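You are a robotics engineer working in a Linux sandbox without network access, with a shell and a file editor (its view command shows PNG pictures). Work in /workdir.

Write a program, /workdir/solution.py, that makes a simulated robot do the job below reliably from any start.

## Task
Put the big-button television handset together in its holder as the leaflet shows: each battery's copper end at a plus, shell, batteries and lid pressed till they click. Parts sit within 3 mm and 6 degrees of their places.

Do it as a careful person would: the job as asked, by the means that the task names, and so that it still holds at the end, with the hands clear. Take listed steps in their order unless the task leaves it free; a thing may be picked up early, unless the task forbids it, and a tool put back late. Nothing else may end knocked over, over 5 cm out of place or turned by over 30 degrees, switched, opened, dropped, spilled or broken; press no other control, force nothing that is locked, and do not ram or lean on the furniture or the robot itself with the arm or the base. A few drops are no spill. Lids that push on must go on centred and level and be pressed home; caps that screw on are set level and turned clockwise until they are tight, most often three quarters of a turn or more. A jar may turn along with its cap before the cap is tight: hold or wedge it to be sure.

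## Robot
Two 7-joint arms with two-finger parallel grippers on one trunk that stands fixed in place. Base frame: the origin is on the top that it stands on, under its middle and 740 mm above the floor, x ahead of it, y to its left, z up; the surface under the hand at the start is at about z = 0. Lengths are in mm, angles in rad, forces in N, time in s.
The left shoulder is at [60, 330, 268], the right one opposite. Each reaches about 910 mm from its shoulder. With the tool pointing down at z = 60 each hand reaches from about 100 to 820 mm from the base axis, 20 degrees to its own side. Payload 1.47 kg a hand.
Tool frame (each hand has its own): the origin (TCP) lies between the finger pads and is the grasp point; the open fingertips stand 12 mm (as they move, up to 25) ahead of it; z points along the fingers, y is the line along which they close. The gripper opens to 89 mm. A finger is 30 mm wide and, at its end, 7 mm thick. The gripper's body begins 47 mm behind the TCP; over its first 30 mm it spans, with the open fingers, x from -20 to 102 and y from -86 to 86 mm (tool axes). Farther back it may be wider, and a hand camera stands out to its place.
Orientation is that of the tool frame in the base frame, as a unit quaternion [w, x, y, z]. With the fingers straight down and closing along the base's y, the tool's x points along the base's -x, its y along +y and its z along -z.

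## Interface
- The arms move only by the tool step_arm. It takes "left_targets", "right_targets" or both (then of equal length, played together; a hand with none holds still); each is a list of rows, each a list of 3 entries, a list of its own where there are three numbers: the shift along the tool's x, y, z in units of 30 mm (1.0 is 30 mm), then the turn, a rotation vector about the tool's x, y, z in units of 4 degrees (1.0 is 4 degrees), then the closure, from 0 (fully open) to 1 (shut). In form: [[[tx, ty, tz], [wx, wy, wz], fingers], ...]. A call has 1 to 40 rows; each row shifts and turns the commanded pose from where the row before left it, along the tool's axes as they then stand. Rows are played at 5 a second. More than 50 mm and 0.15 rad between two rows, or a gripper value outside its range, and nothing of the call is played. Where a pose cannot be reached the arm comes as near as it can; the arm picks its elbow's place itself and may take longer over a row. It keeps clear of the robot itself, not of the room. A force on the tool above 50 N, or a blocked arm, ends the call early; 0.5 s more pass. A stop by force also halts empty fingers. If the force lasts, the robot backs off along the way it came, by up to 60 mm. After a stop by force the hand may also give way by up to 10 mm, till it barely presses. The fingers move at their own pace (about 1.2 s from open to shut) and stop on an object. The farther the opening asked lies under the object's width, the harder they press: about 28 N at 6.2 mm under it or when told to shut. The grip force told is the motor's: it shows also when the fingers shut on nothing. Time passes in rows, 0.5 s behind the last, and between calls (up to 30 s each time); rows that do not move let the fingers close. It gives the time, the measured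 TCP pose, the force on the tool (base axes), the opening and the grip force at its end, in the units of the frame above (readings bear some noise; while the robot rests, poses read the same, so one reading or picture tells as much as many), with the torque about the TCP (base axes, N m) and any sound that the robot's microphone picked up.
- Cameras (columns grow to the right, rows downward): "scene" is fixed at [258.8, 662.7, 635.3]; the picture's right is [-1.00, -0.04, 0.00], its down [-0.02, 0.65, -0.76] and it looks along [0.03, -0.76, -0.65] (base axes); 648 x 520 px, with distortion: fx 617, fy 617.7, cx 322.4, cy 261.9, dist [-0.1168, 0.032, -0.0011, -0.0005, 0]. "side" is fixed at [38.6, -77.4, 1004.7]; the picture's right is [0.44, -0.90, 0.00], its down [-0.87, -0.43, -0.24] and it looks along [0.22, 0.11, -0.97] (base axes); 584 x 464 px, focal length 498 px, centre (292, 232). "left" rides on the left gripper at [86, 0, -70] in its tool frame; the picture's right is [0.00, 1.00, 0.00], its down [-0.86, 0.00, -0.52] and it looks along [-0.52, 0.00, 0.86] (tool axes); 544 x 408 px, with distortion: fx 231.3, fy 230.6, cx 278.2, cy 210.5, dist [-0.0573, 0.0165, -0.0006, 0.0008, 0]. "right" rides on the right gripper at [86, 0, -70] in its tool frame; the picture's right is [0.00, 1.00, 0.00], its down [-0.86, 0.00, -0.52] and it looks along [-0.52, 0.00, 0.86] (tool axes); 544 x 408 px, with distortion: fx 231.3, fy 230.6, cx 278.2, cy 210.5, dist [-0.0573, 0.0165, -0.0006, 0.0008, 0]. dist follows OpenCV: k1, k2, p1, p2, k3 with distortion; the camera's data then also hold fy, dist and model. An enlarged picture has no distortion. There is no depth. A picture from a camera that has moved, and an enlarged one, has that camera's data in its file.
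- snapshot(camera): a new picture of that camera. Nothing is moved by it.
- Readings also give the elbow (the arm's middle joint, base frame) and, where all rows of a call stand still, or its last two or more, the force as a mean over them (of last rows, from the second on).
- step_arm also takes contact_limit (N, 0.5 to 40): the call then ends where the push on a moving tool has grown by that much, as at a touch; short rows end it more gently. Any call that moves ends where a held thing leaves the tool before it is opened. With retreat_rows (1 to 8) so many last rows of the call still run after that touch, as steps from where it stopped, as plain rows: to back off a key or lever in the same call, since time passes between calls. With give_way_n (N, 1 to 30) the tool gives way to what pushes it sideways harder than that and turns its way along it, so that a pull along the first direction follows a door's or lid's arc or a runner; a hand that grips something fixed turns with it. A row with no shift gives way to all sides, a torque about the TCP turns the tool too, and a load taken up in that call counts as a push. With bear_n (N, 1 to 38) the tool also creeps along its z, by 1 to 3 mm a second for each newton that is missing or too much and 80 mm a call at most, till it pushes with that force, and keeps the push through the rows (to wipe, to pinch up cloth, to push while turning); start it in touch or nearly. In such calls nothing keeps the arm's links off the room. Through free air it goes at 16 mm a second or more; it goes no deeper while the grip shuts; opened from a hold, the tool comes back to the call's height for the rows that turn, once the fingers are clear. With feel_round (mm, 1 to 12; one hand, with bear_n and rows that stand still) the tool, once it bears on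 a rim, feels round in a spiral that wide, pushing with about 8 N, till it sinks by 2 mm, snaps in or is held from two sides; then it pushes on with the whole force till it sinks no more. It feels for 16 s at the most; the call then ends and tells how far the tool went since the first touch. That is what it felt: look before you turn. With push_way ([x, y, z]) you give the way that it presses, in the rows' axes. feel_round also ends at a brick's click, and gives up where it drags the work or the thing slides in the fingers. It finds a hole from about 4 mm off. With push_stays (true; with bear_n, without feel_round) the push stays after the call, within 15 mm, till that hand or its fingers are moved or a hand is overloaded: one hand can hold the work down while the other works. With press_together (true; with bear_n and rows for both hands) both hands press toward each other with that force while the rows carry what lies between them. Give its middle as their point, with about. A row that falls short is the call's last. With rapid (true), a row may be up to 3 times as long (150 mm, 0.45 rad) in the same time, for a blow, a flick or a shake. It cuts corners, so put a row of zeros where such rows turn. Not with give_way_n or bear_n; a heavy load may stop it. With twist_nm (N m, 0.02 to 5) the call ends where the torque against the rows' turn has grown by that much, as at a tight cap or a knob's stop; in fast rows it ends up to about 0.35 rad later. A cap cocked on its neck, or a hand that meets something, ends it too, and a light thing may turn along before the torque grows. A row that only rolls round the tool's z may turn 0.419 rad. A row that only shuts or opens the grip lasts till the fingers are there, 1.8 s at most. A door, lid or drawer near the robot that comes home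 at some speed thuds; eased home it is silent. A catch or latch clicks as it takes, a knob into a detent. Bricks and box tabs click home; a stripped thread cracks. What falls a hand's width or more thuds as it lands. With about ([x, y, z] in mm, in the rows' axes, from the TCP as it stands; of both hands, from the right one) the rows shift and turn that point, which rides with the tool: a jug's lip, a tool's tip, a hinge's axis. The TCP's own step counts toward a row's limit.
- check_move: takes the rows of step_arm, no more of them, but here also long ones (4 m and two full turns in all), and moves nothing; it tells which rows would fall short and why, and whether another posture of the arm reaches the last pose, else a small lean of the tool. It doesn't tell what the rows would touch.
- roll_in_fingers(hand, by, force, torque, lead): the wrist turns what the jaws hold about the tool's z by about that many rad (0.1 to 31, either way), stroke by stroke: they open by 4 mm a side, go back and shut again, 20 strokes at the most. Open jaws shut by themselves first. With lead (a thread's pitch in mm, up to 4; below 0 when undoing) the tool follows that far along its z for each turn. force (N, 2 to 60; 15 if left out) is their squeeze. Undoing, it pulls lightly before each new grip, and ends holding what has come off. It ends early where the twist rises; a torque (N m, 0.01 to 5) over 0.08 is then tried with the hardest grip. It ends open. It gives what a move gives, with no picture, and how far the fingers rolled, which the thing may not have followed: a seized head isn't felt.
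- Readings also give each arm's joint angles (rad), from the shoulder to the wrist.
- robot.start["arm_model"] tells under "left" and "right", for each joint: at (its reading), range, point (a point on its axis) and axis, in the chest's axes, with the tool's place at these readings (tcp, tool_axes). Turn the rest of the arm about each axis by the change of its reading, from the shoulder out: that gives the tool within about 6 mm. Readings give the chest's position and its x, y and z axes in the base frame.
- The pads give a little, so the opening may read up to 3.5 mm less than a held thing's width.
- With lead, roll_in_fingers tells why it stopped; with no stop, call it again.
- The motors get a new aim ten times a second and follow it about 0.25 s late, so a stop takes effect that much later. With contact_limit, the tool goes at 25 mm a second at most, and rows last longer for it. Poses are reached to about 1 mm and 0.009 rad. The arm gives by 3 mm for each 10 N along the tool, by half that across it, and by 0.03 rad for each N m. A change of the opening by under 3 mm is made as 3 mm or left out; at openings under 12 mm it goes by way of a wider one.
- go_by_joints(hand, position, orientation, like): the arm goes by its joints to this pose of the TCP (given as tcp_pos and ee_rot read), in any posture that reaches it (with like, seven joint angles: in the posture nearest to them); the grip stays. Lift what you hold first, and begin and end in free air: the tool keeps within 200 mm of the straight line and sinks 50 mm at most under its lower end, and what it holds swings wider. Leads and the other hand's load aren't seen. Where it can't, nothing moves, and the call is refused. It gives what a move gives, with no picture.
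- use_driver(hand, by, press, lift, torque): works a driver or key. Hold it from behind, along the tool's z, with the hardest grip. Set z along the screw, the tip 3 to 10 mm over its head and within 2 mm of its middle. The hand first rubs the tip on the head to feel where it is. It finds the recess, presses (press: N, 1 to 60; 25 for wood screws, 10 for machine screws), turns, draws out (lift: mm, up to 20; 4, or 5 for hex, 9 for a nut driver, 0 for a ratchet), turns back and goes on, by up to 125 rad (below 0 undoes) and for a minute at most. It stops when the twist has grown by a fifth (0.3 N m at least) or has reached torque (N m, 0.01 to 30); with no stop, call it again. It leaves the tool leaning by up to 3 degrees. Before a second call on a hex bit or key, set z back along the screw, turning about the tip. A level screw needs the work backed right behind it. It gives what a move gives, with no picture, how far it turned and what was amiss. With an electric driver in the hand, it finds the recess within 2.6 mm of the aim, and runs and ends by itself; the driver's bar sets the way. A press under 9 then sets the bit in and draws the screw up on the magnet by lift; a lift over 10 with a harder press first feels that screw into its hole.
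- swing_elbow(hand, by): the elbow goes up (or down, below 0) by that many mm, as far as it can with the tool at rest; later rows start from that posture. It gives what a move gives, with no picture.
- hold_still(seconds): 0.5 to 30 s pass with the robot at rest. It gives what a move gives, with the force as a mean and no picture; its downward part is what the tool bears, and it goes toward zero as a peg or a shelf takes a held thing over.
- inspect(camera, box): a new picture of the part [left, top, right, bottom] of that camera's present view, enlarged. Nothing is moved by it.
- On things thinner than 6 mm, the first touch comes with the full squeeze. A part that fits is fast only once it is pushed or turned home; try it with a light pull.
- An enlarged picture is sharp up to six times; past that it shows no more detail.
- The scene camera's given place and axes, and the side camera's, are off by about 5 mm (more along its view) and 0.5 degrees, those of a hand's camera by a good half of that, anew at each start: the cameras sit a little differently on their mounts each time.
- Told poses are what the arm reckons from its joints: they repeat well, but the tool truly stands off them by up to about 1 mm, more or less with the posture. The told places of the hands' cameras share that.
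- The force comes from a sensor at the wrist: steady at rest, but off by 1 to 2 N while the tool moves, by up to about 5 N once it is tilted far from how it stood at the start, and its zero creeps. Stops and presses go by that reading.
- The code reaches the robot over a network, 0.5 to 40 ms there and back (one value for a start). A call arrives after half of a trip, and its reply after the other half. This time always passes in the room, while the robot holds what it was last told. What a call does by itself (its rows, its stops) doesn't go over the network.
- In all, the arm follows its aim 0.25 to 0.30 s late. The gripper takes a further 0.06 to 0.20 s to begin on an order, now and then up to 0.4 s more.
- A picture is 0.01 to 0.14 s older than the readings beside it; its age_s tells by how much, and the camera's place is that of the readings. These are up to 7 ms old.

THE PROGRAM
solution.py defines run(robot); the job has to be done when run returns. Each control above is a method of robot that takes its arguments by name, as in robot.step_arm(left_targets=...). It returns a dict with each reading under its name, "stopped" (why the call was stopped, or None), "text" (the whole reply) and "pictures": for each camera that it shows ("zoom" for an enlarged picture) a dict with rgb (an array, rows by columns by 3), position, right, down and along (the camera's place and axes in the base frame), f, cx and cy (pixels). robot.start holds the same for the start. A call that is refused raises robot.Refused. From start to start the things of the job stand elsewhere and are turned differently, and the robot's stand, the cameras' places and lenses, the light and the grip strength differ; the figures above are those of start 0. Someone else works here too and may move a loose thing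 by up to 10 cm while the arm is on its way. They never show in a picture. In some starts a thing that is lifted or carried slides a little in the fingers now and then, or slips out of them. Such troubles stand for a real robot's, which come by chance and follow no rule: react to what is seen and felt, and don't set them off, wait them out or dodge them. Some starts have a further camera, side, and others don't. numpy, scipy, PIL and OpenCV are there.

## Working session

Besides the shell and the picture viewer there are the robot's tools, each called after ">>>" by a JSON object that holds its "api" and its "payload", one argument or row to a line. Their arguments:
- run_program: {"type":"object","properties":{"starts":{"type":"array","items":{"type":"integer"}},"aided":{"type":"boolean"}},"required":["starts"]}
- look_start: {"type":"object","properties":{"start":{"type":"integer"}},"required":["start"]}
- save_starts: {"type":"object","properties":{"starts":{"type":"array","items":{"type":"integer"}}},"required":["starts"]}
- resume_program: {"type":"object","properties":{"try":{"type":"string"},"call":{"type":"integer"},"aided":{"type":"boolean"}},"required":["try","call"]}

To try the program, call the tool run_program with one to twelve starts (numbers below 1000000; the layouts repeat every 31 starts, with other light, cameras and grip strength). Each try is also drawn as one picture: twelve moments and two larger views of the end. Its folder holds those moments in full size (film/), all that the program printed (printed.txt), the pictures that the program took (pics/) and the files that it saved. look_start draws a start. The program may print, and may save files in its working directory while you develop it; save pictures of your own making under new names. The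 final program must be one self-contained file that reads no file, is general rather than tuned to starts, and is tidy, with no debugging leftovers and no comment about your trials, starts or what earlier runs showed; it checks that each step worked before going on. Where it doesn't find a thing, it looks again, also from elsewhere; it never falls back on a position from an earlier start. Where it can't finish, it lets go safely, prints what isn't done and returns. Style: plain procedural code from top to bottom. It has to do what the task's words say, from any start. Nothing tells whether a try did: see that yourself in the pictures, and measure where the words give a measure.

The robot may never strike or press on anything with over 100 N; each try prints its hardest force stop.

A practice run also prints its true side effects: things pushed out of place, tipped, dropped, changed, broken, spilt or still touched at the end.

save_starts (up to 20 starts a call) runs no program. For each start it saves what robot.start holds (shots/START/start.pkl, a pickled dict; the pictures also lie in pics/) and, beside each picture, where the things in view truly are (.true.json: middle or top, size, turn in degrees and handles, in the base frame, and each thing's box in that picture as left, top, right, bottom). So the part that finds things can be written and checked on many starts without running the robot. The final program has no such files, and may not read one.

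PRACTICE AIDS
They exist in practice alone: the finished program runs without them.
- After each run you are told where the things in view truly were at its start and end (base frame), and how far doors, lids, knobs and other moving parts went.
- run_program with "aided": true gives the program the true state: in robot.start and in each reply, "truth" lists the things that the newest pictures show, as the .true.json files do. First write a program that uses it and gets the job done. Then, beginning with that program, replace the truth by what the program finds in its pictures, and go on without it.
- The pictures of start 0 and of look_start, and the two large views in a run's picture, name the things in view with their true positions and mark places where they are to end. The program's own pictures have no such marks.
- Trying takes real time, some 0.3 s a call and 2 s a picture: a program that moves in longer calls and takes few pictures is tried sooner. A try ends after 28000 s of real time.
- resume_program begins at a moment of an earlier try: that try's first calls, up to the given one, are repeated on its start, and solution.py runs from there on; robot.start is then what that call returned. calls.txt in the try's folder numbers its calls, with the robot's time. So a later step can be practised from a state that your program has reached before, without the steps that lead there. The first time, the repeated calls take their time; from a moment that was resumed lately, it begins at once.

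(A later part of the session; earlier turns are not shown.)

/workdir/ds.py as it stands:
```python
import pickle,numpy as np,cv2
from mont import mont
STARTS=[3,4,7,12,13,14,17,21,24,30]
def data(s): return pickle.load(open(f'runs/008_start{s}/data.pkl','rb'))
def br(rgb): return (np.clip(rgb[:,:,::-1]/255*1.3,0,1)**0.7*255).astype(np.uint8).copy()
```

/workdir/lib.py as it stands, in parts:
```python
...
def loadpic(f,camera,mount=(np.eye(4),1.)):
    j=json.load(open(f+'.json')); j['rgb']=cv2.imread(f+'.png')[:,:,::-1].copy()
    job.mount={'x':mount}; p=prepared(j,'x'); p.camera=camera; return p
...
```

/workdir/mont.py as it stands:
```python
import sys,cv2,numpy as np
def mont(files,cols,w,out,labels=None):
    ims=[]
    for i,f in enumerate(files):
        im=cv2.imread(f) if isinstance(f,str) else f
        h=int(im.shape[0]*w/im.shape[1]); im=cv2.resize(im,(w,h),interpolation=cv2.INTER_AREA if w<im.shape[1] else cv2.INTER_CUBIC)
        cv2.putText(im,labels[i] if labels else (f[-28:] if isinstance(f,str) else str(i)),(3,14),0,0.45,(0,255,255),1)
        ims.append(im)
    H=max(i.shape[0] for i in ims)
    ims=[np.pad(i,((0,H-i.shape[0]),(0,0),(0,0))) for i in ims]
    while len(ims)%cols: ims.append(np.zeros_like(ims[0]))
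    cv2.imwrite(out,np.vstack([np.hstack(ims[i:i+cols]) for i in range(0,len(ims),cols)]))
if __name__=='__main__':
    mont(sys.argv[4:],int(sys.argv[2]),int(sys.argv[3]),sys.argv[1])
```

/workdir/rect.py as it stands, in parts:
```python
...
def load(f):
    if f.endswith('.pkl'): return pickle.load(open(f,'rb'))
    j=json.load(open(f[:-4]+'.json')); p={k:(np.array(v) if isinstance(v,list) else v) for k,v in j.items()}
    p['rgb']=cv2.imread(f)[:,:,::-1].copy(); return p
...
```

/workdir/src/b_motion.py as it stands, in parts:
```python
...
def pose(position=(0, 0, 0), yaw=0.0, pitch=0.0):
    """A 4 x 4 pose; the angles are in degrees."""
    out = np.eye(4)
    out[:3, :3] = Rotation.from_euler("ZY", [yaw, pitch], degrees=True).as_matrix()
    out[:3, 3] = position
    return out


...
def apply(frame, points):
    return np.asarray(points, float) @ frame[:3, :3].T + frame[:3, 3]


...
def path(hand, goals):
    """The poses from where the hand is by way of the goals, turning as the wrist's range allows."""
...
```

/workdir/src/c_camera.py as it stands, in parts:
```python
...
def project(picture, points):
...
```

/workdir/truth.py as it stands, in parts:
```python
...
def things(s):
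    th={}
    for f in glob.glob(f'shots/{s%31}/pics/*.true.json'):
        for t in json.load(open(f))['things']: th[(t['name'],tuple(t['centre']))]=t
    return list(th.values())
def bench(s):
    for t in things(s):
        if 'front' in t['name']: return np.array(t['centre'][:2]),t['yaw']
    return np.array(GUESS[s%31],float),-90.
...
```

```bash
cd /workdir && cat src/e_find.py src/f_look.py src/g_work.py src/h_main.py src/x_debug.py
```

```text
# ---------------------------------------------------------------- finding things

def height_of(part):
    """The height in its own frame at which a part shows its colour."""
    return 0.0 if part.model is BATTERY else min(part.model[0].top + 2, 20)


def on_level(view, pixels, z):
    """The points at height z that the view shows at these pixels."""
    matrix = np.vstack([np.c_[np.diag(view.focal), view.centre], (0, 0, 1)])
    lens = np.zeros(5) if view.dist is None else np.array(view.dist, float)
    rays = cv2.undistortPoints(np.array(pixels, float).reshape(-1, 1, 2), matrix, lens)[:, 0]
    rays = np.c_[rays, np.ones(len(rays))] @ view.pose[:3, :3].T
    return view.pose[:3, 3] + rays * ((z - view.pose[2, 3]) / np.minimum(rays[:, 2:], -0.05))


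def in_work_area(view, point):
    """Whether a point lies on the table before the leaflet and is not behind the fingers."""
    for model, frame in view.in_front:
        if hidden(apply(inv(frame), [point]), apply(inv(frame), view.pose[:3, 3]), model)[0]:
            return False
    if job.bench is None:
        return norm(point) < 1000
    x, y, _ = apply(inv(job.bench), point)
    return -460 < x < 400 and -380 < y < (330 if x < -200 else 175)


def patches(view, part):
    """Frames of the patches in the view that have about the part's colour and size, the likeliest first."""
    white = np.median(view.smooth[:250].reshape(-1, 3), 0).astype(np.float32)
    hue, saturation, value = cv2.split(cv2.cvtColor(view.rgb / white, cv2.COLOR_RGB2HSV))
    if part.colour is None:
        masks = [(saturation < 0.28) & (value < limit) for limit in (0.45, 0.55, 0.65, 0.75)]
    else:
        masks = [(abs(wrap(hue - part.colour[0])) < 13) & (saturation > share * part.colour[1])
                 for share in (0.5, 0.75)]
    found = []
    for mask in masks:
        for contour in cv2.findContours(mask.astype(np.uint8), cv2.RETR_LIST, cv2.CHAIN_APPROX_SIMPLE)[0]:
            if cv2.contourArea(contour, True) < -6:
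                outline = on_level(view, contour, part.rest + height_of(part))[:, :2].astype(np.float32)
                centre, size, angle = cv2.minAreaRect(outline)
                misfit = abs((np.sort(size)[::-1] - part.patch) / (9 + 0.14 * part.patch)).max()
                filled = cv2.contourArea(outline) / (size[0] * size[1] + 1)
                if misfit < 1 and filled > 0.55 and in_work_area(view, (*centre, part.rest)):
                    found.append((misfit - filled, pose((*centre, part.rest), angle + 90 * (size[0] < size[1]))))
    frames = []
    for misfit, frame in sorted(found, key=lambda entry: entry[0]):
        if all(norm(frame[:3, 3] - other[:3, 3]) > 9 for other in frames):
            frames.append(frame)
    return frames


def identify(view, part, patch):
    """Fits the part to an enlarged picture of a patch; gives its frame and how well it fits."""
    picture = enlarge(view, apply(patch, (0, 0, height_of(part))), 1.2 * part.patch[0] + 40)
    if part.model is BATTERY:
        frames = [patch @ pose(yaw=turn + skew) @ pose((5, 0, 0), 0, pitch)
                  for turn in (0, 180) for skew in (-12, -6, 0, 6, 12) for pitch in (-13, 0, 13)]
    elif part.symmetry == 360:
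        frames = [patch @ pose(yaw=turn + skew) for turn in (0, 180) for skew in (-6, -4, -2, 0, 2, 4, 6)]
    else:
        frames = [patch @ pose(yaw=turn) for turn in range(0, part.symmetry, 10)]
    frame = search(picture, part.model, frames, 7 + 0.02 * part.patch[0])
    return fit([picture], part.model, frame, loose_freedom(part), 2.5)


def loose_freedom(part):
    if part.model is BATTERY:
        return 5, 5, 4, 0.01, 10, 10
    return 5, 5, 5 if part is job.shell else 0.5, 0.2, 0.2, 10


def level(frame):
    return pose((*frame[:2, 3], 0), yaw_of(frame))


def search_views():
    """Views in which to look for the holder: those of the start, then new ones from high up."""
    yield from [job.first_views[name] for name in ("scene", "right", "left", "side") if name in job.first_views]
    for way in (-45, 0, 45):
        for hand in SIDE:
            yaw = way * SIDE[hand]
            go(hand, hand_pose((*(SHOULDER[hand] + 380 * pose(yaw=yaw)[:2, 0]), 330), yaw), 330)
            yield snapshot(hand)
            yield snapshot("scene")


def shell_in(view):
    """The front shell's frame as the view shows it, or None."""
    for patch in patches(view, job.shell)[:3]:
        frame, share = identify(view, job.shell, patch)
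        if share > 0.5:
            return frame
    return None


def find_holder():
    for view in search_views():
        frame = shell_in(view)
        if frame is not None:
            job.bench = level(frame)
            return
    raise Unfinished("the front shell was not found")


def close_ups(hand, part, frame):
    """Enlarged pictures of a part that is taken to be at that frame."""
    span = 110 if len(part.spots) > 1 else part.patch[0] + 40
    return [enlarge(hand_view(hand), apply(frame, (*spot, height_of(part))), span) for spot in part.spots]


def shell_model():
    """What there is to see of the front shell."""
    return [hole for hole, part in zip(HOLES, job.parts) if not part.seated] + RIM + POSTS


def calibrate(hand):
    """Finds how the hand's camera really sits, and the shell's true place, from views of the shell."""
    job.mount[hand] = (np.eye(4), 1.0)
    model, middle = shell_model(), pose((0, 0, 17))
    out = job.bench[:2, 3] - SHOULDER[hand]
    shots = []
    for wound, distance, sight in ((40, 260, (-0.3, 0, 1)), (100, 170, (-0.6, 0.35, 1)), (200, 170, (-0.5, -0.3, 1)),
                                   (150, 220, (-0.2, 0.3, 1))):
        yaw = np.degrees(np.arctan2(out[1], out[0])) + SIDE[hand] * wound
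        views = [viewpoint(apply(job.bench, (0, 0, 17)), distance, yaw + turn, 0, sight)
                 for turn in (0, 15, -15, 30, -30, 45, -45)]
        go(hand, min(views, key=lambda frame: max(strain(hand, frame), 10)), 100)
        if not shots and len(job.mount) == 1:
            seen = shell_in(snapshot(hand))
            job.bench = job.bench if seen is None else level(seen)
        pictures = close_ups(hand, job.shell, job.bench)
        frame = search(pictures[0], model, [job.bench], 8)
        frame, share = fit(pictures, model, frame, (5, 5, 5, 1, 1, 2), 2.5)
        if share > 0.5:
            shots.append((pictures, frame))
    if len(shots) < 2:
        raise Unfinished(f"the {hand} camera does not show the front shell")

    def misfit(x):
        errors = [x / (3, 3, 4, 0.4, 0.4, 0.4, 0.5, 50, 50, 0.7, 50)]
        for pictures, frame in shots:
            seen = inv(pictures[0].pose) @ frame @ middle
            seen[2, 3] *= 1 + x[6] / 100
            error = inv(job.bench @ pose(x[7:10], x[10]) @ middle) @ pictures[0].pose @ twist(
                x[:3], np.radians(x[3:6])) @ seen
            errors += [error[:3, 3] / 0.2, np.degrees(turn_of(error)) / (0.2, 0.2, 0.06)]
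        return np.concatenate(errors)

    job.bench = level(job.bench)
    x = least_squares(misfit, np.zeros(11)).x
    job.mount[hand] = (twist(x[:3], np.radians(x[3:6])), 1 + x[6] / 100)
    job.shell.place = job.bench = job.bench @ pose(x[7:10], x[10])


def use(hand):
    """Makes this the working hand."""
    if hand != job.hand:
        park("left" if hand == "right" else "right")
        job.hand = hand
    if hand not in job.mount:
        calibrate(hand)


def note_parts(view):
    """Notes the places of those missing parts that the view shows."""
    for part in job.parts:
        if part.seated or part.place is not None:
            continue
        taken = [other.place[:2, 3] for other in job.parts if other.place is not None and other.model is part.model]
        free = [patch for patch in patches(view, part) if all(norm(patch[:2, 3] - spot) > 20 for spot in taken)
                and (abs(apply(inv(job.bench), patch[:3, 3])[:2]) > (111, 41)).any()]
        for patch in free[:4]:
            frame, share = identify(view, part, patch)
            if share > 0.6:
                if part.model is LID and abs(wrap(yaw_of(frame) - yaw_of(job.bench))) > 90:
                    frame = frame @ pose(yaw=180)
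                part.place = frame
                break


def look_for(part):
    """Looks over the table, from one place after another, till the part shows."""
    hand = job.hand
    for spot in ((0, -120), (0, 60), (-190, -20), (190, -60), (-170, -170), (60, -220), (-200, 130), (0, 0)):
        point = apply(job.bench, (*spot, 0))
        views = [viewpoint(point, 340, yaw_of(job.bench) + turn, lean) for turn in range(0, 360, 30) for lean in (15, 0)]
        view = min(views, key=lambda frame: effort(hand, frame) + 10 * abs(np.cos(np.radians(yaw_of(frame) - yaw_of(job.bench)))))
        if strain(hand, view) < 60:
            job.closure[hand] = 0.0
            go(hand, view, 100)
            note_parts(snapshot(hand))
            if part.place is not None:
                return
    raise Unfinished(f"the {part.name} was not found")

# ---------------------------------------------------------------- taking parts and putting them in

def grasp_pose(part, turn):
    """The hand's pose for taking a part, turned that far against it."""
    height = part.tips + tip_length(part.widths[turn % 180])
    return hand_pose(part.place[:3, 3] + (0, 0, height), yaw_of(part.place) + turn)


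def crowding(part, turn):
    """The share of the open fingers' footprint that other things stand in."""
    half = part.widths[turn % 180] / 2
    points = apply(grasp_pose(part, turn), [(x, side * (half + y), tip_length(2 * half) + 1)
                                            for x in np.linspace(-18, 18, 9) for side in (-1, 1) for y in (4, 9, 14, 19)])
    things = [(other.model, other.place) for other in job.parts if other is not part and other.place is not None]
    blocked = np.zeros(len(points), bool)
    for model, frame in things + [(HOLDER, job.bench)]:
        blocked |= hidden(apply(inv(frame), points), np.array([0, 0, 1e5]), model)
    return blocked.mean()


def plan(part):
    """The best hand, turn against the part and seat, the last in the shell's frame."""
    options = []
    for turn in [turn + half for turn in part.widths for half in (0, 180)]:
        grasp = grasp_pose(part, turn)
        crowded = crowding(part, turn)
        for seat in [part.seat @ pose(yaw=way) for way in range(0, 360, part.symmetry)]:
            end = part.base.place @ seat @ inv(pose(part.place[:3, 3], yaw_of(part.place))) @ grasp
            for hand in SIDE:
                cost = (effort(hand, grasp) + strain(hand, end) + 500 * crowded + 40 * (hand != job.hand)
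                        + 0.08 * abs(winding(hand, grasp) - winding(hand, end)))
                options.append((cost, hand, turn, seat))
    return min(options, key=lambda option: option[0])[1:]


def crossing_height():
    """A TCP height at which the fingers and what they hold pass over everything on the table."""
    return 95 if job.parts[9].seated else 85


def in_hand(part, held, span=0.0):
    """Looks at the held part; gives its frame in the tool's axes and how well it fits."""
    here = tool(job.hand)
    frame = here @ held
    pictures = close_ups(job.hand, part, frame)
    if span:
        frame = search(pictures[0], part.model, [frame], span)
    frame, share = fit(pictures, part.model, frame, (3, 3, 0.1, 0.3, 0.3, 3) if part.model is not BATTERY else (3, 3, .3, .01, 3, 3))
    return inv(here) @ frame, share


def pick_up(part):
    """Finds a part and takes it; gives its frame in the tool's axes and its seat, or None."""
    if part.place is None:
        look_for(part)
    hand, turn, seat = plan(part)
    use(hand)
    width = part.widths[turn % 180]
    job.closure[hand] = 1 - (width + 14) / 89
    go(hand, raised(grasp_pose(part, turn), 35), crossing_height())
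    pictures = close_ups(hand, part, part.place)
    frame = search(pictures[0], part.model, [part.place @ pose(yaw=skew) for skew in (-3, 0, 3)], 7)
    part.place, share = fit(pictures, part.model, frame, loose_freedom(part), 2)
    if share < 0.5:
        part.place = None
        return None
    grasp = grasp_pose(part, turn)
    slide(hand, raised(grasp, 14))
    if creep(hand, grasp) > 1.2:
        lift(hand, 30)
        return None
    held = inv(tool(hand)) @ part.place
    set_opening(hand, 0)
    held, share = in_hand(part, held, 2)
    if abs(job.now[hand + "_opening"] - width + 1) > 3.5 or share < 0.4:
        set_opening(hand, width + 14)
        lift(hand, 30)
        return None
    return held, seat


def press_home(part):
    """Presses on a part with shut fingers; tells whether it clicked."""
    hand = job.hand
    set_opening(hand, 0)
    top = hand_pose(apply(part.place, (0, 0, part.press + 24.3)), yaw_of(tool(hand)))
    slide(hand, raised(top, 12))
    creep(hand, raised(top, -2))
    for force in (12, 22, 35):
        reply = bear(hand, force, 8)
        log(reply["text"][-300:])
    lift(hand, 30)


def put_in(part, held, seat):
    hand, base = job.hand, part.base
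    go(hand, raised(base.place @ seat, part.entry + 5) @ inv(held), crossing_height())
    held, share = in_hand(part, held, 2)
    pictures = [enlarge(hand_view(hand), apply(base.place @ seat, (*spot, 6)), 120) for spot in part.spots]
    for picture in pictures:
        picture.in_front += [(part.model, tool(hand) @ held)] + [
            (other.model, other.place) for other in job.parts if other.seated and other.base is base]
    model = shell_model() if base is job.shell else base.model
    place, share = fit(pictures, model, base.place, (1, 1, 0.3, 0.02, 0.02, 0.2), 1.2)
    goal = place @ seat @ inv(held)
    slide(hand, raised(goal, part.entry + 2))
    if creep(hand, raised(goal, part.release - 2 * (part.release < 2))) > 2 + 2 * (part.release < 2):
        log(bear(hand, 6, 5, feel_round=3)["text"][-400:])
    set_opening(hand, job.now[hand + "_opening"] + 8)
    lift(hand, 25)
    part.place = place @ seat
    for _ in range(2):
        pictures = close_ups(hand, part, part.place)
        frame, share = fit(pictures, part.model, part.place, (2, 2, 0.1 if part.press is None else 2, 0.3, 0.3, 3), 2.5)
        log(part.name, 'seated', fs(inv(part.place) @ frame), round(share, 2))
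        if part.press is None or _:
            break
        press_home(part)
    part.seated = True
    return True


def begin(robot):
    job.robot, job.now = robot, dict(robot.start)
    job.mount, job.closure, job.bench, job.hand = {}, {"left": 0.0, "right": 0.0}, None, None
    job.aim = {hand: tool(hand) for hand in SIDE}
    job.shell = thing("front shell", HOLES, None, (196, 56), spots=[(-45, 0), (45, 0)])
    job.parts = handset_parts(job.shell)
    job.parts[11].seat = job.parts[11].seat @ pose(yaw=180)
    job.first_views = {name: prepared(picture, name) for name, picture in robot.start["pictures"].items()}
    for hand in SIDE:
        job.first_views[hand].on_tool = inv(tool(hand)) @ job.first_views[hand].pose


def assemble(part):
    for attempt in range(5):
        taken = pick_up(part)
        if taken and put_in(part, *taken):
            return
    raise Unfinished(f"the {part.name} would not go in")


def run(robot):
    begin(robot)
    find_holder()
    use(min(SIDE, key=lambda hand: norm(job.bench[:2, 3] - SHOULDER[hand])))
    for part in job.parts:
        assemble(part)

# ======== development only
import pickle,time,sys,copy
np.set_printoptions(precision=2,suppress=True,linewidth=170)
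_log=open('log.txt','w'); _n=[0]; _calls=[0]
def log(*a): print(f"[{_calls[0]} {job.now['time_s']:.0f}s]",*a,file=_log,flush=True)
def fs(f):
    return f"({f[0,3]:.2f},{f[1,3]:.2f},{f[2,3]:.2f} y{yaw_of(f):.2f} t{np.degrees(np.arcsin(f[2,0])):.1f},{np.degrees(np.arcsin(f[2,1])):.1f})"
def fb(f): return fs(f if job.bench is None else inv(job.bench)@f)
_fit=fit
def fit(pictures,model,frame,freedom,reach=1.5):
    f,sh=_fit(pictures,model,frame,freedom,reach); _n[0]+=1
    name=next((k for k,v in globals().items() if v is model),'shell')
    log(f'fit#{_n[0]}',sys._getframe(1).f_code.co_name,name,f'{sh:.2f}',fb(f),'d',fs(inv(frame)@f))
    ims=[]
    for p in pictures:
        im=(np.clip(p.rgb[:,:,::-1]/255*1.3,0,1)**0.7*255).astype(np.uint8).copy()
        pts=visible_edges(p,model,f)[0]
        for u in project(p,apply(f,pts)): cv2.circle(im,tuple(np.round(u*4).astype(int).tolist()),3,(0,255,255),-1,cv2.LINE_AA,2)
        ims.append(im)
    if SAVE: pickle.dump(([{**{k:v for k,v in vars(p).items() if k not in('smooth','rgb')},'png':cv2.imencode('.png',p.rgb)[1]} for p in pictures],name,model,frame,freedom,reach,f,job.bench,tool(job.hand or 'left')),open(f'fit{_n[0]:03d}.pkl','wb'))
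    cv2.imwrite(f'fit{_n[0]:03d}.jpg',np.hstack(ims))
    return f,sh
class _Robot:
    def __init__(s,r): s.r=r; s.start=r.start; s.Refused=r.Refused
    def __getattr__(s,k):
        def f(**a):
            r=getattr(s.r,k)(**a); _calls[0]+=1
            if k not in('inspect','snapshot','check_move'):
                h=a.get('hand') or ('left' if 'left_targets' in a else 'right' if 'right_targets' in a else job.hand); job.now.update(r)
                o={x:y for x,y in a.items() if 'targets' not in x}
                ex={x:y for x,y in r.items() if not x.startswith(('left','right','chest')) and x not in('text','pictures','time_s','stopped','truth')}
                fr=sys._getframe(1); names=[]
                while fr and len(names)<5: names.append(fr.f_code.co_name); fr=fr.f_back
                log(k[:4],h[0],'/'.join(n for n in names if n not in('call','play','w'))[:24],len(a.get(h+'_targets',[])),fb(tool(h)),'F',np.round(r[h+'_force'],1),'o',r[h+'_opening'],o or '',r['stopped'] or '',ex or '')
            return r
        return f
def _wrap(name):
    g=globals()[name]
    def w(*a,**k):
        if name=='pick_up': save_state()
        r=g(*a,**k)
        if name=='go' and not r: log('GO FAILED',a[0],fb(a[1]),'at',fb(tool(a[0])),np.round(job.now[a[0]+'_joint angles'],2),job.now[a[0]+'_elbow'],job.now['text'][:300])
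        if name=='calibrate': m=job.mount[a[0]]; log('mount',m[0][:3,3],np.degrees(turn_of(m[0])),round(m[1],4),'bench',fs(job.bench))
        if name=='plan': log('==== plan',a[0].name,r[0],r[1],fb(a[0].place))
        if name=='in_hand': log('held',fs(r[0]))
        if name=='align': log('align err',fs(inv(a[1])@tool(a[0])))
        return r
    globals()[name]=w
def save_state():
    fv={k:{a:(b if a not in('rgb','smooth') else b.shape) for a,b in vars(v).items()} for k,v in job.first_views.items()}
    pickle.dump(dict(mount=job.mount,closure=job.closure,aim=job.aim,bench=job.bench,hand=job.hand,fv=fv,parts=[{k:getattr(p,k) for k in('place','seated')} for p in [job.shell]+job.parts]),open(f'state{_calls[0]:04d}.pkl','wb'))
def load_state(robot,S):
    job.robot,job.now=robot,dict(robot.start)
    job.shell=thing("front shell", HOLES, None, (196, 56), spots=[(-45, 0), (45, 0)]); job.parts=handset_parts(job.shell)
    job.parts[11].seat = job.parts[11].seat @ pose(yaw=180)
    for k in('mount','closure','aim','bench','hand'): setattr(job,k,S[k])
    job.first_views={k:SimpleNamespace(**{**v,'rgb':np.zeros(v['rgb'],np.uint8)}) for k,v in S['fv'].items()}
    for p,d in zip([job.shell]+job.parts,S['parts']): vars(p).update(d)
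SAVE=True
for _k in('go','calibrate','plan','in_hand','pick_up'): _wrap(_k)
_run=run
def run(robot): _run(_Robot(robot))
```

```bash
cd /workdir && ls runs | tail -20 && ls runs/011_start0 | head -20 && cat lib.py fv.py truth.py && nproc
```

```text
003_start0
004_start0
005_start0
006_start0
007_start12
007_start3
008_start12
008_start13
008_start14
008_start17
008_start21
008_start24
008_start3
008_start30
008_start4
008_start7
009_start0
010_start0
011_start0
calls.txt
film
film.png
fit001.jpg
fit001.pkl
fit002.jpg
fit002.pkl
fit003.jpg
fit003.pkl
fit004.jpg
fit004.pkl
fit005.jpg
fit005.pkl
fit006.jpg
fit006.pkl
fit007.jpg
fit007.pkl
fit008.jpg
fit008.pkl
fit009.jpg
import glob,os
_src=''.join(open(f).read() for f in sorted(glob.glob('/workdir/src/[a-w]*_*.py')))
open('/tmp/_lib.py','w').write(_src)
exec(compile(_src,'/tmp/_lib.py','exec'))
job.mount={}; job.bench=None; job.closure={'left':0.,'right':0.}; job.hand=None
from ds import *
def up(p,toolpose=None,opening=88.7,mount=None):
    """upgrade a dataset picture"""
    q=SimpleNamespace(**vars(p)); q.smooth=cv2.GaussianBlur(q.rgb.astype(np.float32),(0,0),1.0)
    q.grain=1.5+1.5*np.median(norm(q.smooth[2:]-q.smooth[:-2],axis=2)); q.in_front=[]
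    if toolpose is not None:
        x,y,z,w=Rotation.from_matrix(toolpose[:3,:3]).as_quat()
        job.now={q.camera+'_opening':opening,q.camera+'_ee_rot':[w,x,y,z],q.camera+'_tcp_pos':toolpose[:3,3]}
        q.in_front=in_front(q.camera)
    if mount is not None: q.pose=q.pose@mount[0]; q.focal=q.focal*mount[1]
    return q
def drawfit(p,model,frame,im=None,crop=None,z=2):
    im=cv2.resize(br(p.rgb),None,fx=z,fy=z,interpolation=cv2.INTER_CUBIC) if im is None else im
    pts,_,_=visible_edges(p,model,frame)
    for u in (project(p,apply(frame,pts))+.5)*z-.5: cv2.circle(im,tuple(np.round(u*4).astype(int).tolist()),4,(0,255,255),-1,cv2.LINE_AA,2)
    if crop:
        c=(project(p,frame[:3,3]+[0,0,7])*z).astype(int); r=int(crop/pixel_size(p,frame)*z/2)
        im=cv2.getRectSubPix(im,(2*r,2*r),(float(c[0]),float(c[1])))
    return im
np.set_printoptions(precision=2,suppress=True,linewidth=170)
import json
def loadpic(f,camera,mount=(np.eye(4),1.)):
    j=json.load(open(f+'.json')); j['rgb']=cv2.imread(f+'.png')[:,:,::-1].copy()
    job.mount={'x':mount}; p=prepared(j,'x'); p.camera=camera; return p
def crop(p,frame,mm,size=600,pt=(0,0,7)):
    c=project(p,apply(frame,pt)); r=mm/pixel_size(p,frame)/2; z=size/2/r
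    A=np.array([[z,0,size/2-z*c[0]],[0,z,size/2-z*c[1]]]); return A
def overlay(p,model,frame,mm,size=600,pt=(0,0,7),gain=2.0):
    A=crop(p,frame,mm,size,pt); im=cv2.warpAffine((np.clip(p.rgb[:,:,::-1]/255*gain,0,1)**0.7*255).astype(np.uint8),A,(size,size),flags=cv2.INTER_CUBIC)
    for u in project(p,apply(frame,visible_edges(p,model,frame)[0])): cv2.circle(im,tuple(np.round((A@[*u,1])*4).astype(int).tolist()),5,(0,255,255),-1,cv2.LINE_AA,2)
    return im
import sys
from mont import mont
d=sys.argv[1]; ns=sys.argv[4:]
mont([f'runs/{d}/fit{int(n):03d}.jpg' for n in ns],int(sys.argv[2]),int(sys.argv[3]),'v/a.png',ns)
import json,glob,numpy as np
GUESS={11:(305,10),13:(305,-90),14:(305,-90),18:(355,-140),21:(355,-140),26:(305,10)}
def things(s):
    th={}
    for f in glob.glob(f'shots/{s%31}/pics/*.true.json'):
        for t in json.load(open(f))['things']: th[(t['name'],tuple(t['centre']))]=t
    return list(th.values())
def bench(s):
    for t in things(s):
        if 'front' in t['name']: return np.array(t['centre'][:2]),t['yaw']
    return np.array(GUESS[s%31],float),-90.
if __name__=='__main__':
    D={}
    for s in range(31):
        c,y=bench(s); a=np.radians(y); R=np.array([[np.cos(a),np.sin(a)],[-np.sin(a),np.cos(a)]])
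        for t in things(s):
            q=R@(np.array(t['centre'][:2])-c); D.setdefault(t['name'],[]).append([*q,t['centre'][2],(t['yaw']-y+180)%360-180,*t['size'],min(np.hypot(t['centre'][0]-60,t['centre'][1]-k) for k in(330,-330)),np.hypot(*t['centre'][:2])])
    np.set_printoptions(precision=0,suppress=True,linewidth=150)
    for k,v in D.items(): v=np.array(v); print(k,len(v),'\n   ',v.min(0),'\n   ',v.max(0))
    print(np.array(D['handset back shell'])[:,3])
2
```

View /workdir/start0/pics/000_scene.png

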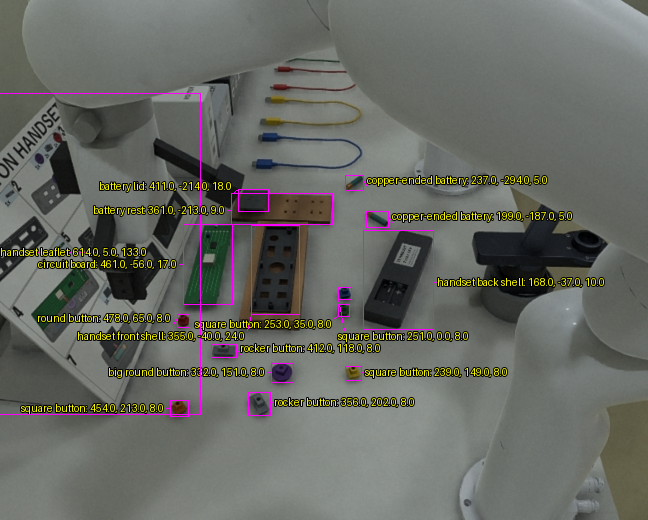

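```bash
cd /workdir && ls shots/5/pics && python -c "
import json
j=json.load(open('shots/5/pics/000_scene.true.json'))
print(j.keys())
for t in j['things'][:30]: print(json.dumps(t)[:260])
" && cat mont.py ds.py && ls v *.py && ls runs/003_start0/pics | head -30
```

```text
000_left.json
000_left.png
000_left.true.json
000_right.json
000_right.png
000_right.true.json
000_scene.json
000_scene.png
000_scene.true.json
000_side.json
000_side.png
000_side.true.json
dict_keys(['time_s', 'things'])
{"name": "round button", "centre": [469.0, 128.0, 8.0], "size": [18.0, 18.0, 15.0], "yaw": 22.0, "tilt": 0, "foot_top_z": [0.0, 15.0], "box": [165, 297, 176, 307]}
{"name": "rocker button", "centre": [301.0, 256.0, 8.0], "size": [30.0, 15.0, 15.0], "yaw": -100.0, "tilt": 0, "foot_top_z": [0.0, 15.0], "box": [197, 398, 218, 418]}
{"name": "rocker button", "centre": [412.0, 170.0, 8.0], "size": [30.0, 15.0, 15.0], "yaw": -113.0, "tilt": 0, "foot_top_z": [0.0, 15.0], "box": [173, 327, 193, 343]}
{"name": "big round button", "centre": [326.0, 131.0, 8.0], "size": [28.0, 28.0, 15.0], "yaw": -78.0, "tilt": 0, "foot_top_z": [0.0, 15.0], "box": [230, 331, 246, 347]}
{"name": "square button", "centre": [526.0, 174.0, 8.0], "size": [16.0, 16.0, 15.0], "yaw": 92.0, "tilt": 0, "foot_top_z": [0.0, 15.0], "box": [124, 303, 136, 314]}
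{"name": "square button", "centre": [281.0, 123.0, 8.0], "size": [16.0, 16.0, 15.0], "yaw": 178.0, "tilt": 0, "foot_top_z": [0.0, 15.0], "box": [256, 341, 270, 353]}
{"name": "square button", "centre": [368.0, 245.0, 8.0], "size": [16.0, 16.0, 15.0], "yaw": 16.0, "tilt": 0, "foot_top_z": [0.0, 15.0], "box": [171, 378, 184, 389]}
{"name": "square button", "centre": [402.0, 120.0, 8.0], "size": [16.0, 16.0, 15.0], "yaw": 109.0, "tilt": 0, "foot_top_z": [0.0, 15.0], "box": [199, 310, 210, 320]}
{"name": "circuit board", "centre": [458.0, -19.0, 17.0], "size": [184.0, 48.0, 10.0], "yaw": -91.0, "tilt": 0, "foot_top_z": [12.0, 23.0], "box": [183, 204, 260, 284]}
{"name": "handset back shell", "centre": [158.0, 20.0, 10.0], "size": [196.0, 56.0, 20.0], "yaw": 82.0, "tilt": 0, "foot_top_z": [0.0, 20.0], "box": [310, 280, 402, 384]}
{"name": "copper-ended battery", "centre": [230.0, -254.0, 13.0], "size": [44.0, 10.0, 10.0], "yaw": -88.0, "tilt": 0, "foot_top_z": [8.0, 18.0], "box": [381, 192, 395, 212]}
{"name": "copper-ended battery", "centre": [297.0, -264.0, 13.0], "size": [44.0, 10.0, 10.0], "yaw": -82.0, "tilt": 5, "foot_top_z": [8.0, 19.0], "box": [353, 177, 365, 196]}
{"name": "battery lid", "centre": [361.0, -256.0, 18.0], "size": [55.0, 45.0, 8.0], "yaw": -82.0, "tilt": 0, "foot_top_z": [14.0, 22.0], "box": [314, 162, 344, 188]}
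{"name": "handset leaflet", "centre": [609.0, -66.0, 133.0], "size": [420.0, 193.0, 265.0], "yaw": -88.0, "tilt": 0, "foot_top_z": [0.0, 265.0], "box": [64, 34, 269, 290]}
{"name": "handset front shell", "centre": [355.0, -40.0, 24.0], "size": [196.0, 56.0, 19.0], "yaw": -90.0, "tilt": 0, "foot_top_z": [14.0, 33.0], "box": [234, 211, 314, 302]}
{"name": "router", "centre": [574.0, -338.0, 80.0], "size": [62.0, 150.0, 160.0], "yaw": -90.0, "tilt": 0, "foot_top_z": [0.0, 160.0], "box": [236, 47, 298, 141]}
import sys,cv2,numpy as np
def mont(files,cols,w,out,labels=None):
    ims=[]
    for i,f in enumerate(files):
        im=cv2.imread(f) if isinstance(f,str) else f
        h=int(im.shape[0]*w/im.shape[1]); im=cv2.resize(im,(w,h),interpolation=cv2.INTER_AREA if w<im.shape[1] else cv2.INTER_CUBIC)
        cv2.putText(im,labels[i] if labels else (f[-28:] if isinstance(f,str) else str(i)),(3,14),0,0.45,(0,255,255),1)
        ims.append(im)
    H=max(i.shape[0] for i in ims)
    ims=[np.pad(i,((0,H-i.shape[0]),(0,0),(0,0))) for i in ims]
    while len(ims)%cols: ims.append(np.zeros_like(ims[0]))
    cv2.imwrite(out,np.vstack([np.hstack(ims[i:i+cols]) for i in range(0,len(ims),cols)]))
if __name__=='__main__':
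    mont(sys.argv[4:],int(sys.argv[2]),int(sys.argv[3]),sys.argv[1])
import pickle,numpy as np,cv2
from mont import mont
STARTS=[3,4,7,12,13,14,17,21,24,30]
def data(s): return pickle.load(open(f'runs/008_start{s}/data.pkl','rb'))
def br(rgb): return (np.clip(rgb[:,:,::-1]/255*1.3,0,1)**0.7*255).astype(np.uint8).copy()
cal1.py
cal2.py
clean.py
ds.py
e1.py
fit0.py
fv.py
lib.py
lib0.py
m2.py
mont.py
old_collect.py
rect.py
solution.py
t1.py
t10.py
t11.py
t12.py
t13.py
t2.py
t3.py
t4.py
t5.py
t6.py
t7.py
t8.py
t9.py
truth.py

v:
a.png
b.png
bat.png
c.png
sur.png
000_left.json
000_left.png
000_right.json
000_right.png
000_scene.json
000_scene.png
000_side.json
000_side.png
003_right.json
003_right.png
004_zoom.json
004_zoom.png
005_zoom.json
005_zoom.png
006_zoom.json
006_zoom.png
007_zoom.json
007_zoom.png
008_zoom.json
008_zoom.png
009_zoom.json
009_zoom.png
010_zoom.json
010_zoom.png
011_zoom.json
011_zoom.png
012_zoom.json
012_zoom.png
013_zoom.json
013_zoom.png
```

```bash
cd /workdir && cat > t14.py <<'E'
from lib import *
import truth
ims=[];lab=[]
for s in range(31):
    L=[t for t in truth.things(s) if 'leaflet' in t['name']]
    if not L: continue
    t=L[0]; F=pose(t['centre'],t['yaw'])
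    # plane: x along width, up the slope
    a=np.arctan2(265,193-8)
    u,v=np.meshgrid(np.linspace(-215,215,430),np.linspace(160,-160,320))
    P=apply(F,np.stack([u,v*np.cos(a),v*np.sin(a)],-1))
    best=None
    for c in('scene','left','right','side'):
        f=f'shots/{s}/pics/000_{c}'
        if not os.path.exists(f+'.png'): continue
        p=loadpic(f,c); px=project(p,P).astype(np.float32)
        im=cv2.remap(br(p.rgb),px,None,cv2.INTER_CUBIC)
        hsv=cv2.cvtColor(im,cv2.COLOR_BGR2HSV); sc=((hsv[:160,:,1]>110)&(hsv[:160,:,2]>60)).sum()
        n=apply(F,(0,-np.sin(a),np.cos(a)))-F[:3,3]; d=p.pose[:3,3]-F[:3,3]; sc*= max(n@d/norm(d),0)/norm(d)*p.focal[0]
        if best is None or sc>best[0]: best=(sc,im,c)
    ims.append(best[1]);lab.append(f'{s} {best[2]}')
print(len(ims))
mont(ims[:20],5,380,'v/a.png',lab)
E
rm -f v/a.png; python t14.py
```

```text
24
```

View /workdir/v/a.png

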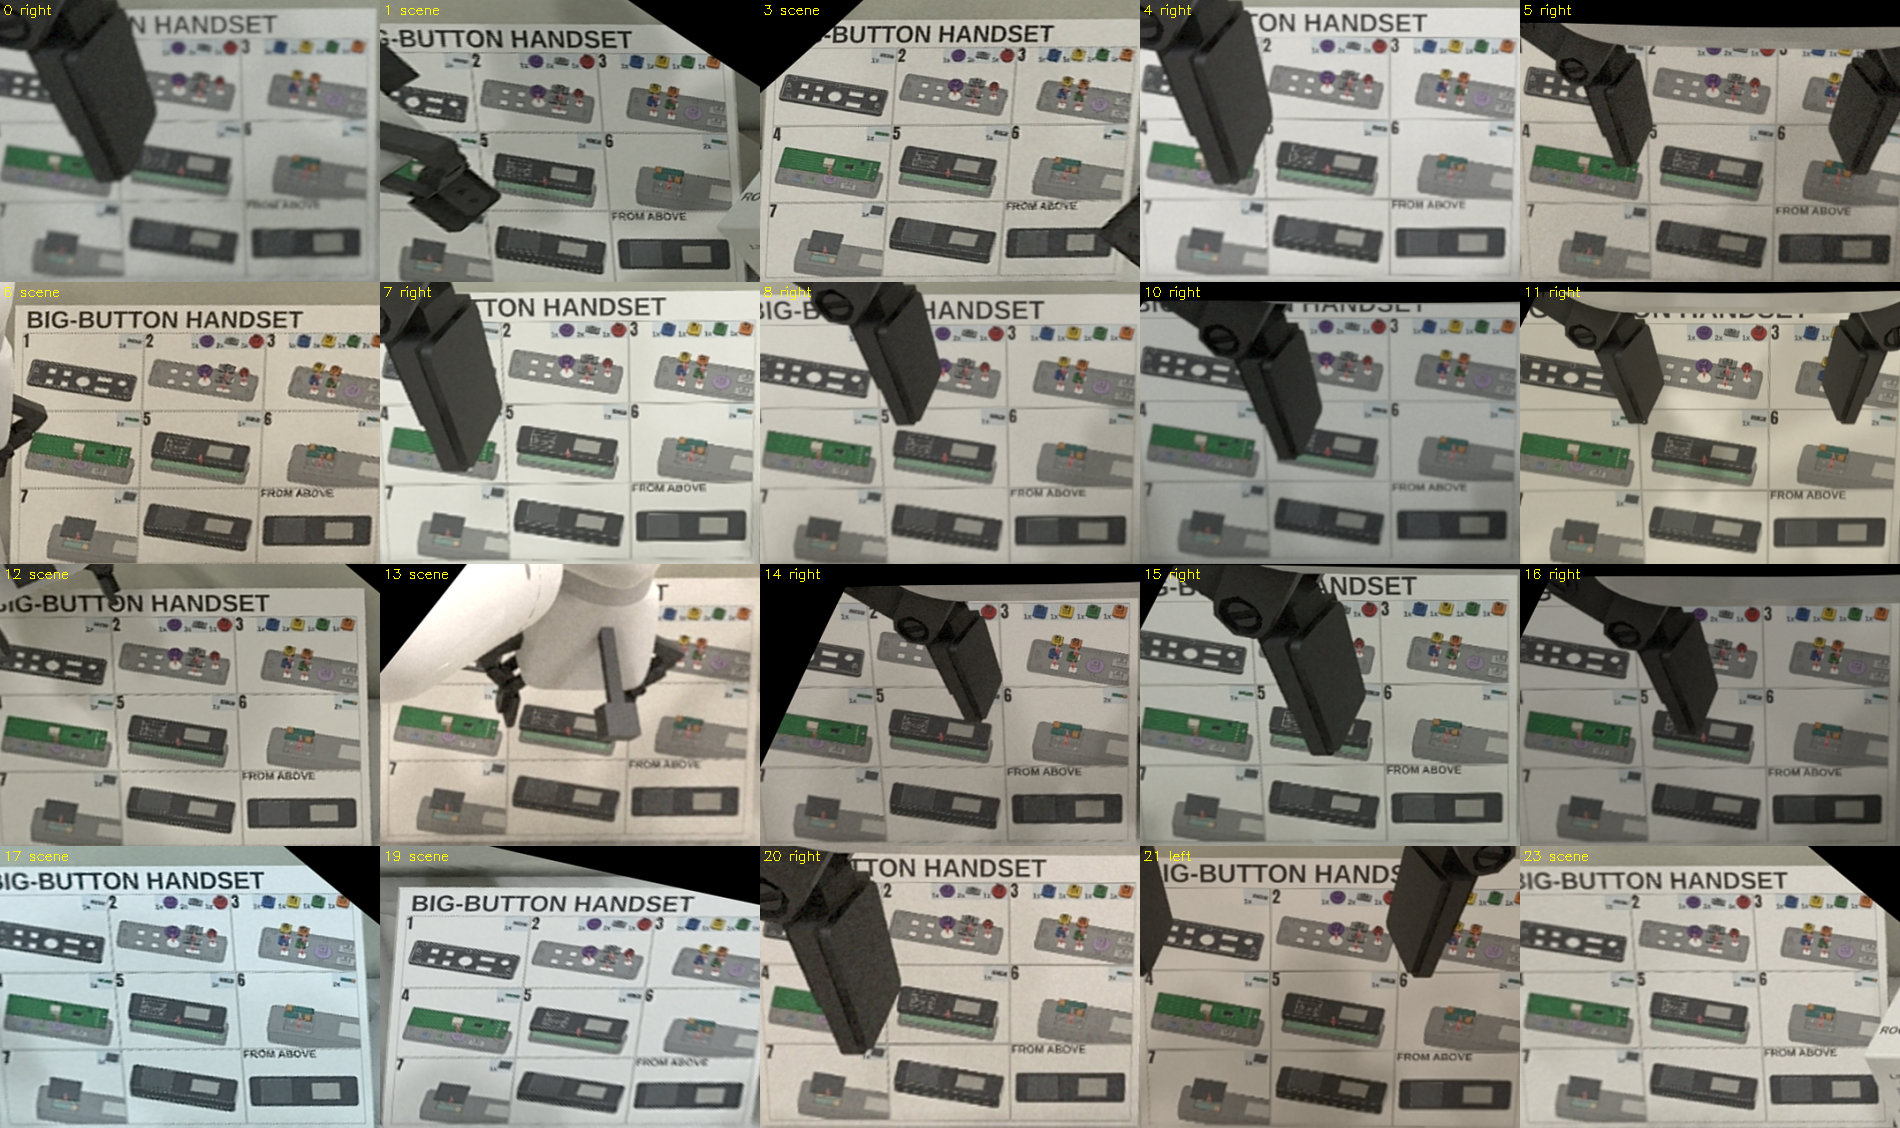

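```bash
cd /workdir && python - <<'E'
import truth,numpy as np
for s in range(31):
    c,y=truth.bench(s); a=np.radians(y); R=np.array([[np.cos(a),np.sin(a)],[-np.sin(a),np.cos(a)]])
    out=[]
    for t in sorted(truth.things(s),key=lambda t:t['name']):
        if 'batt' in t['name'] or 'rest' in t['name']:
            q=R@(np.array(t['centre'][:2])-c)
            out.append(f"{t['name'][-4:]}({q[0]:.0f},{q[1]:.0f},{t['centre'][2]:.0f} y{(t['yaw']-y+180)%360-180:.0f}"+(f" t{t['tilt']}" if t['tilt'] else '')+')')
    print(s,c.astype(int),int(y),' '.join(out))
E
```

```text
0 [355 -40] -90  lid(174,56,18 y-1) rest(173,6,9 y-1) tery(147,-156,5 y46) tery(254,-118,5 y143)
1 [355  60] -90  lid(234,61,18 y-16) tery(204,-44,13 y-16 t5) tery(117,-89,5 y-113)
2 [355 -40] -90  lid(188,72,18 y-10) rest(179,23,9 y-10) tery(282,-18,5 y35) tery(176,8,13 y-10 t5) rest(-20,119,6 y4)
3 [355 -40] -90  lid(166,35,18 y12) rest(176,-14,9 y12) tery(233,-74,12 y-165 t22) tery(267,21,5 y-119)
4 [355 -40] -90  lid(187,109,18 y1) tery(236,-23,11 y-4 t38) tery(252,85,5 y-96) rest(-15,106,6 y5)
5 [355 -40] -90  lid(216,6,18 y8) tery(214,-125,13 y2) tery(224,-58,13 y8 t5)
6 [355 -40] -90  lid(206,16,18 y17) tery(190,-112,5 y108 t124) tery(225,-45,13 y17 t5) rest(12,116,6 y-1)
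7 [355 -40] -90  lid(239,4,18 y-13) rest(228,-45,9 y-13) tery(72,-82,5 y102) tery(275,-59,10 y171 t14)
8 [355  60] -90  lid(217,73,18 y7) tery(109,-98,5 y-119) tery(225,8,13 y7 t5) rest(13,90,6 y-1)
9 [355 -40] -90  lid(176,5,18 y-7) rest(170,-45,9 y-7) tery(206,-187,5 y-16) tery(188,-61,13 y0 t4) rest(54,94,6 y6)
10 [355 -40] -90  lid(209,17,18 y-6) tery(198,-92,13 y-6 t5) tery(140,-43,5 y-76 t139) rest(16,94,6 y-5)
11 [305  10] -90  lid(185,50,18 y0) tery(137,-131,5 y-103) tery(185,-15,13 y0 t5) rest(-28,103,6 y-5)
12 [414 492] 45  lid(168,108,18 y18) tery(276,-21,5 y150) tery(187,47,13 y18 t5) rest(-36,104,6 y3)
13 [305 -90] -90  lid(207,47,18 y8) tery(256,-59,13 y76 t11) tery(138,-70,5 y129 t154)
14 [305 -90] -90  lid(169,27,18 y7) tery(168,-104,13 y151 t11) tery(253,-129,5 y63)
15 [355  60] -90  lid(174,71,18 y1) rest(175,21,9 y1) tery(117,-100,5 y-29) tery(248,7,5 y2)
16 [355  60] -90  lid(180,40,18 y2) tery(95,-67,5 y-9) tery(183,-24,13 y2 t5) rest(3,105,6 y-1)
17 [ 562 -343] -45  lid(205,31,18 y13) tery(140,-100,5 y-89) tery(220,-32,13 y13 t5) rest(15,93,6 y-3)
18 [ 355 -140] -90  lid(181,-25,18 y0) rest(181,-75,9 y0) tery(160,-120,13 y-167) tery(278,-82,5 y-166)
19 [355 -40] -90  lid(175,-58,18 y3) tery(267,42,5 y51) tery(178,-123,13 y3 t5)
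20 [355 -40] -90  lid(232,58,18 y2) rest(234,8,9 y2) tery(137,-71,5 y-47) tery(235,-7,13 y2 t5)
21 [ 355 -140] -90  lid(185,50,18 y0) tery(191,-135,5 y151) tery(148,-21,13 y-114 t11)
22 [ 598 -378] -45  lid(183,-43,18 y-5) tery(174,-153,13 y-5 t5) tery(234,-108,5 y86 t169)
23 [ 562 -343] -45  lid(182,37,18 y-4) rest(178,-13,9 y-4) tery(218,-221,5 y173) tery(269,-11,5 y-174)
24 [355 -40] -90  lid(174,24,18 y-4) rest(171,-26,9 y-4) tery(139,-120,10 y112 t28) tery(246,-161,5 y124)
25 [355 -40] -90  lid(182,7,18 y-2) rest(181,-43,9 y-2) tery(196,-210,5 y170) tery(281,-109,5 y-140)
26 [305  10] -90  lid(172,84,18 y8) rest(178,35,9 y8) tery(246,-94,5 y-137) tery(173,35,13 y10)
27 [355 -40] -90  lid(180,4,18 y-1) rest(179,-46,9 y-1) tery(114,-108,5 y127 t159) tery(245,91,5 y-92) rest(17,104,6 y1)
28 [355 -40] -90  lid(178,10,18 y-3) rest(176,-40,9 y-3) tery(173,-99,13 y-3 t5) tery(252,59,5 y-50)
29 [355 -40] -90  lid(162,83,18 y2) rest(164,33,9 y2) tery(200,-15,13 y-101 t11) tery(266,-122,5 y-101) rest(-25,92,6 y-2)
30 [355 -40] -90  lid(182,97,18 y11) rest(191,48,9 y11) tery(98,-217,5 y-65) tery(246,34,10 y-150 t20) rest(8,107,6 y1)
```

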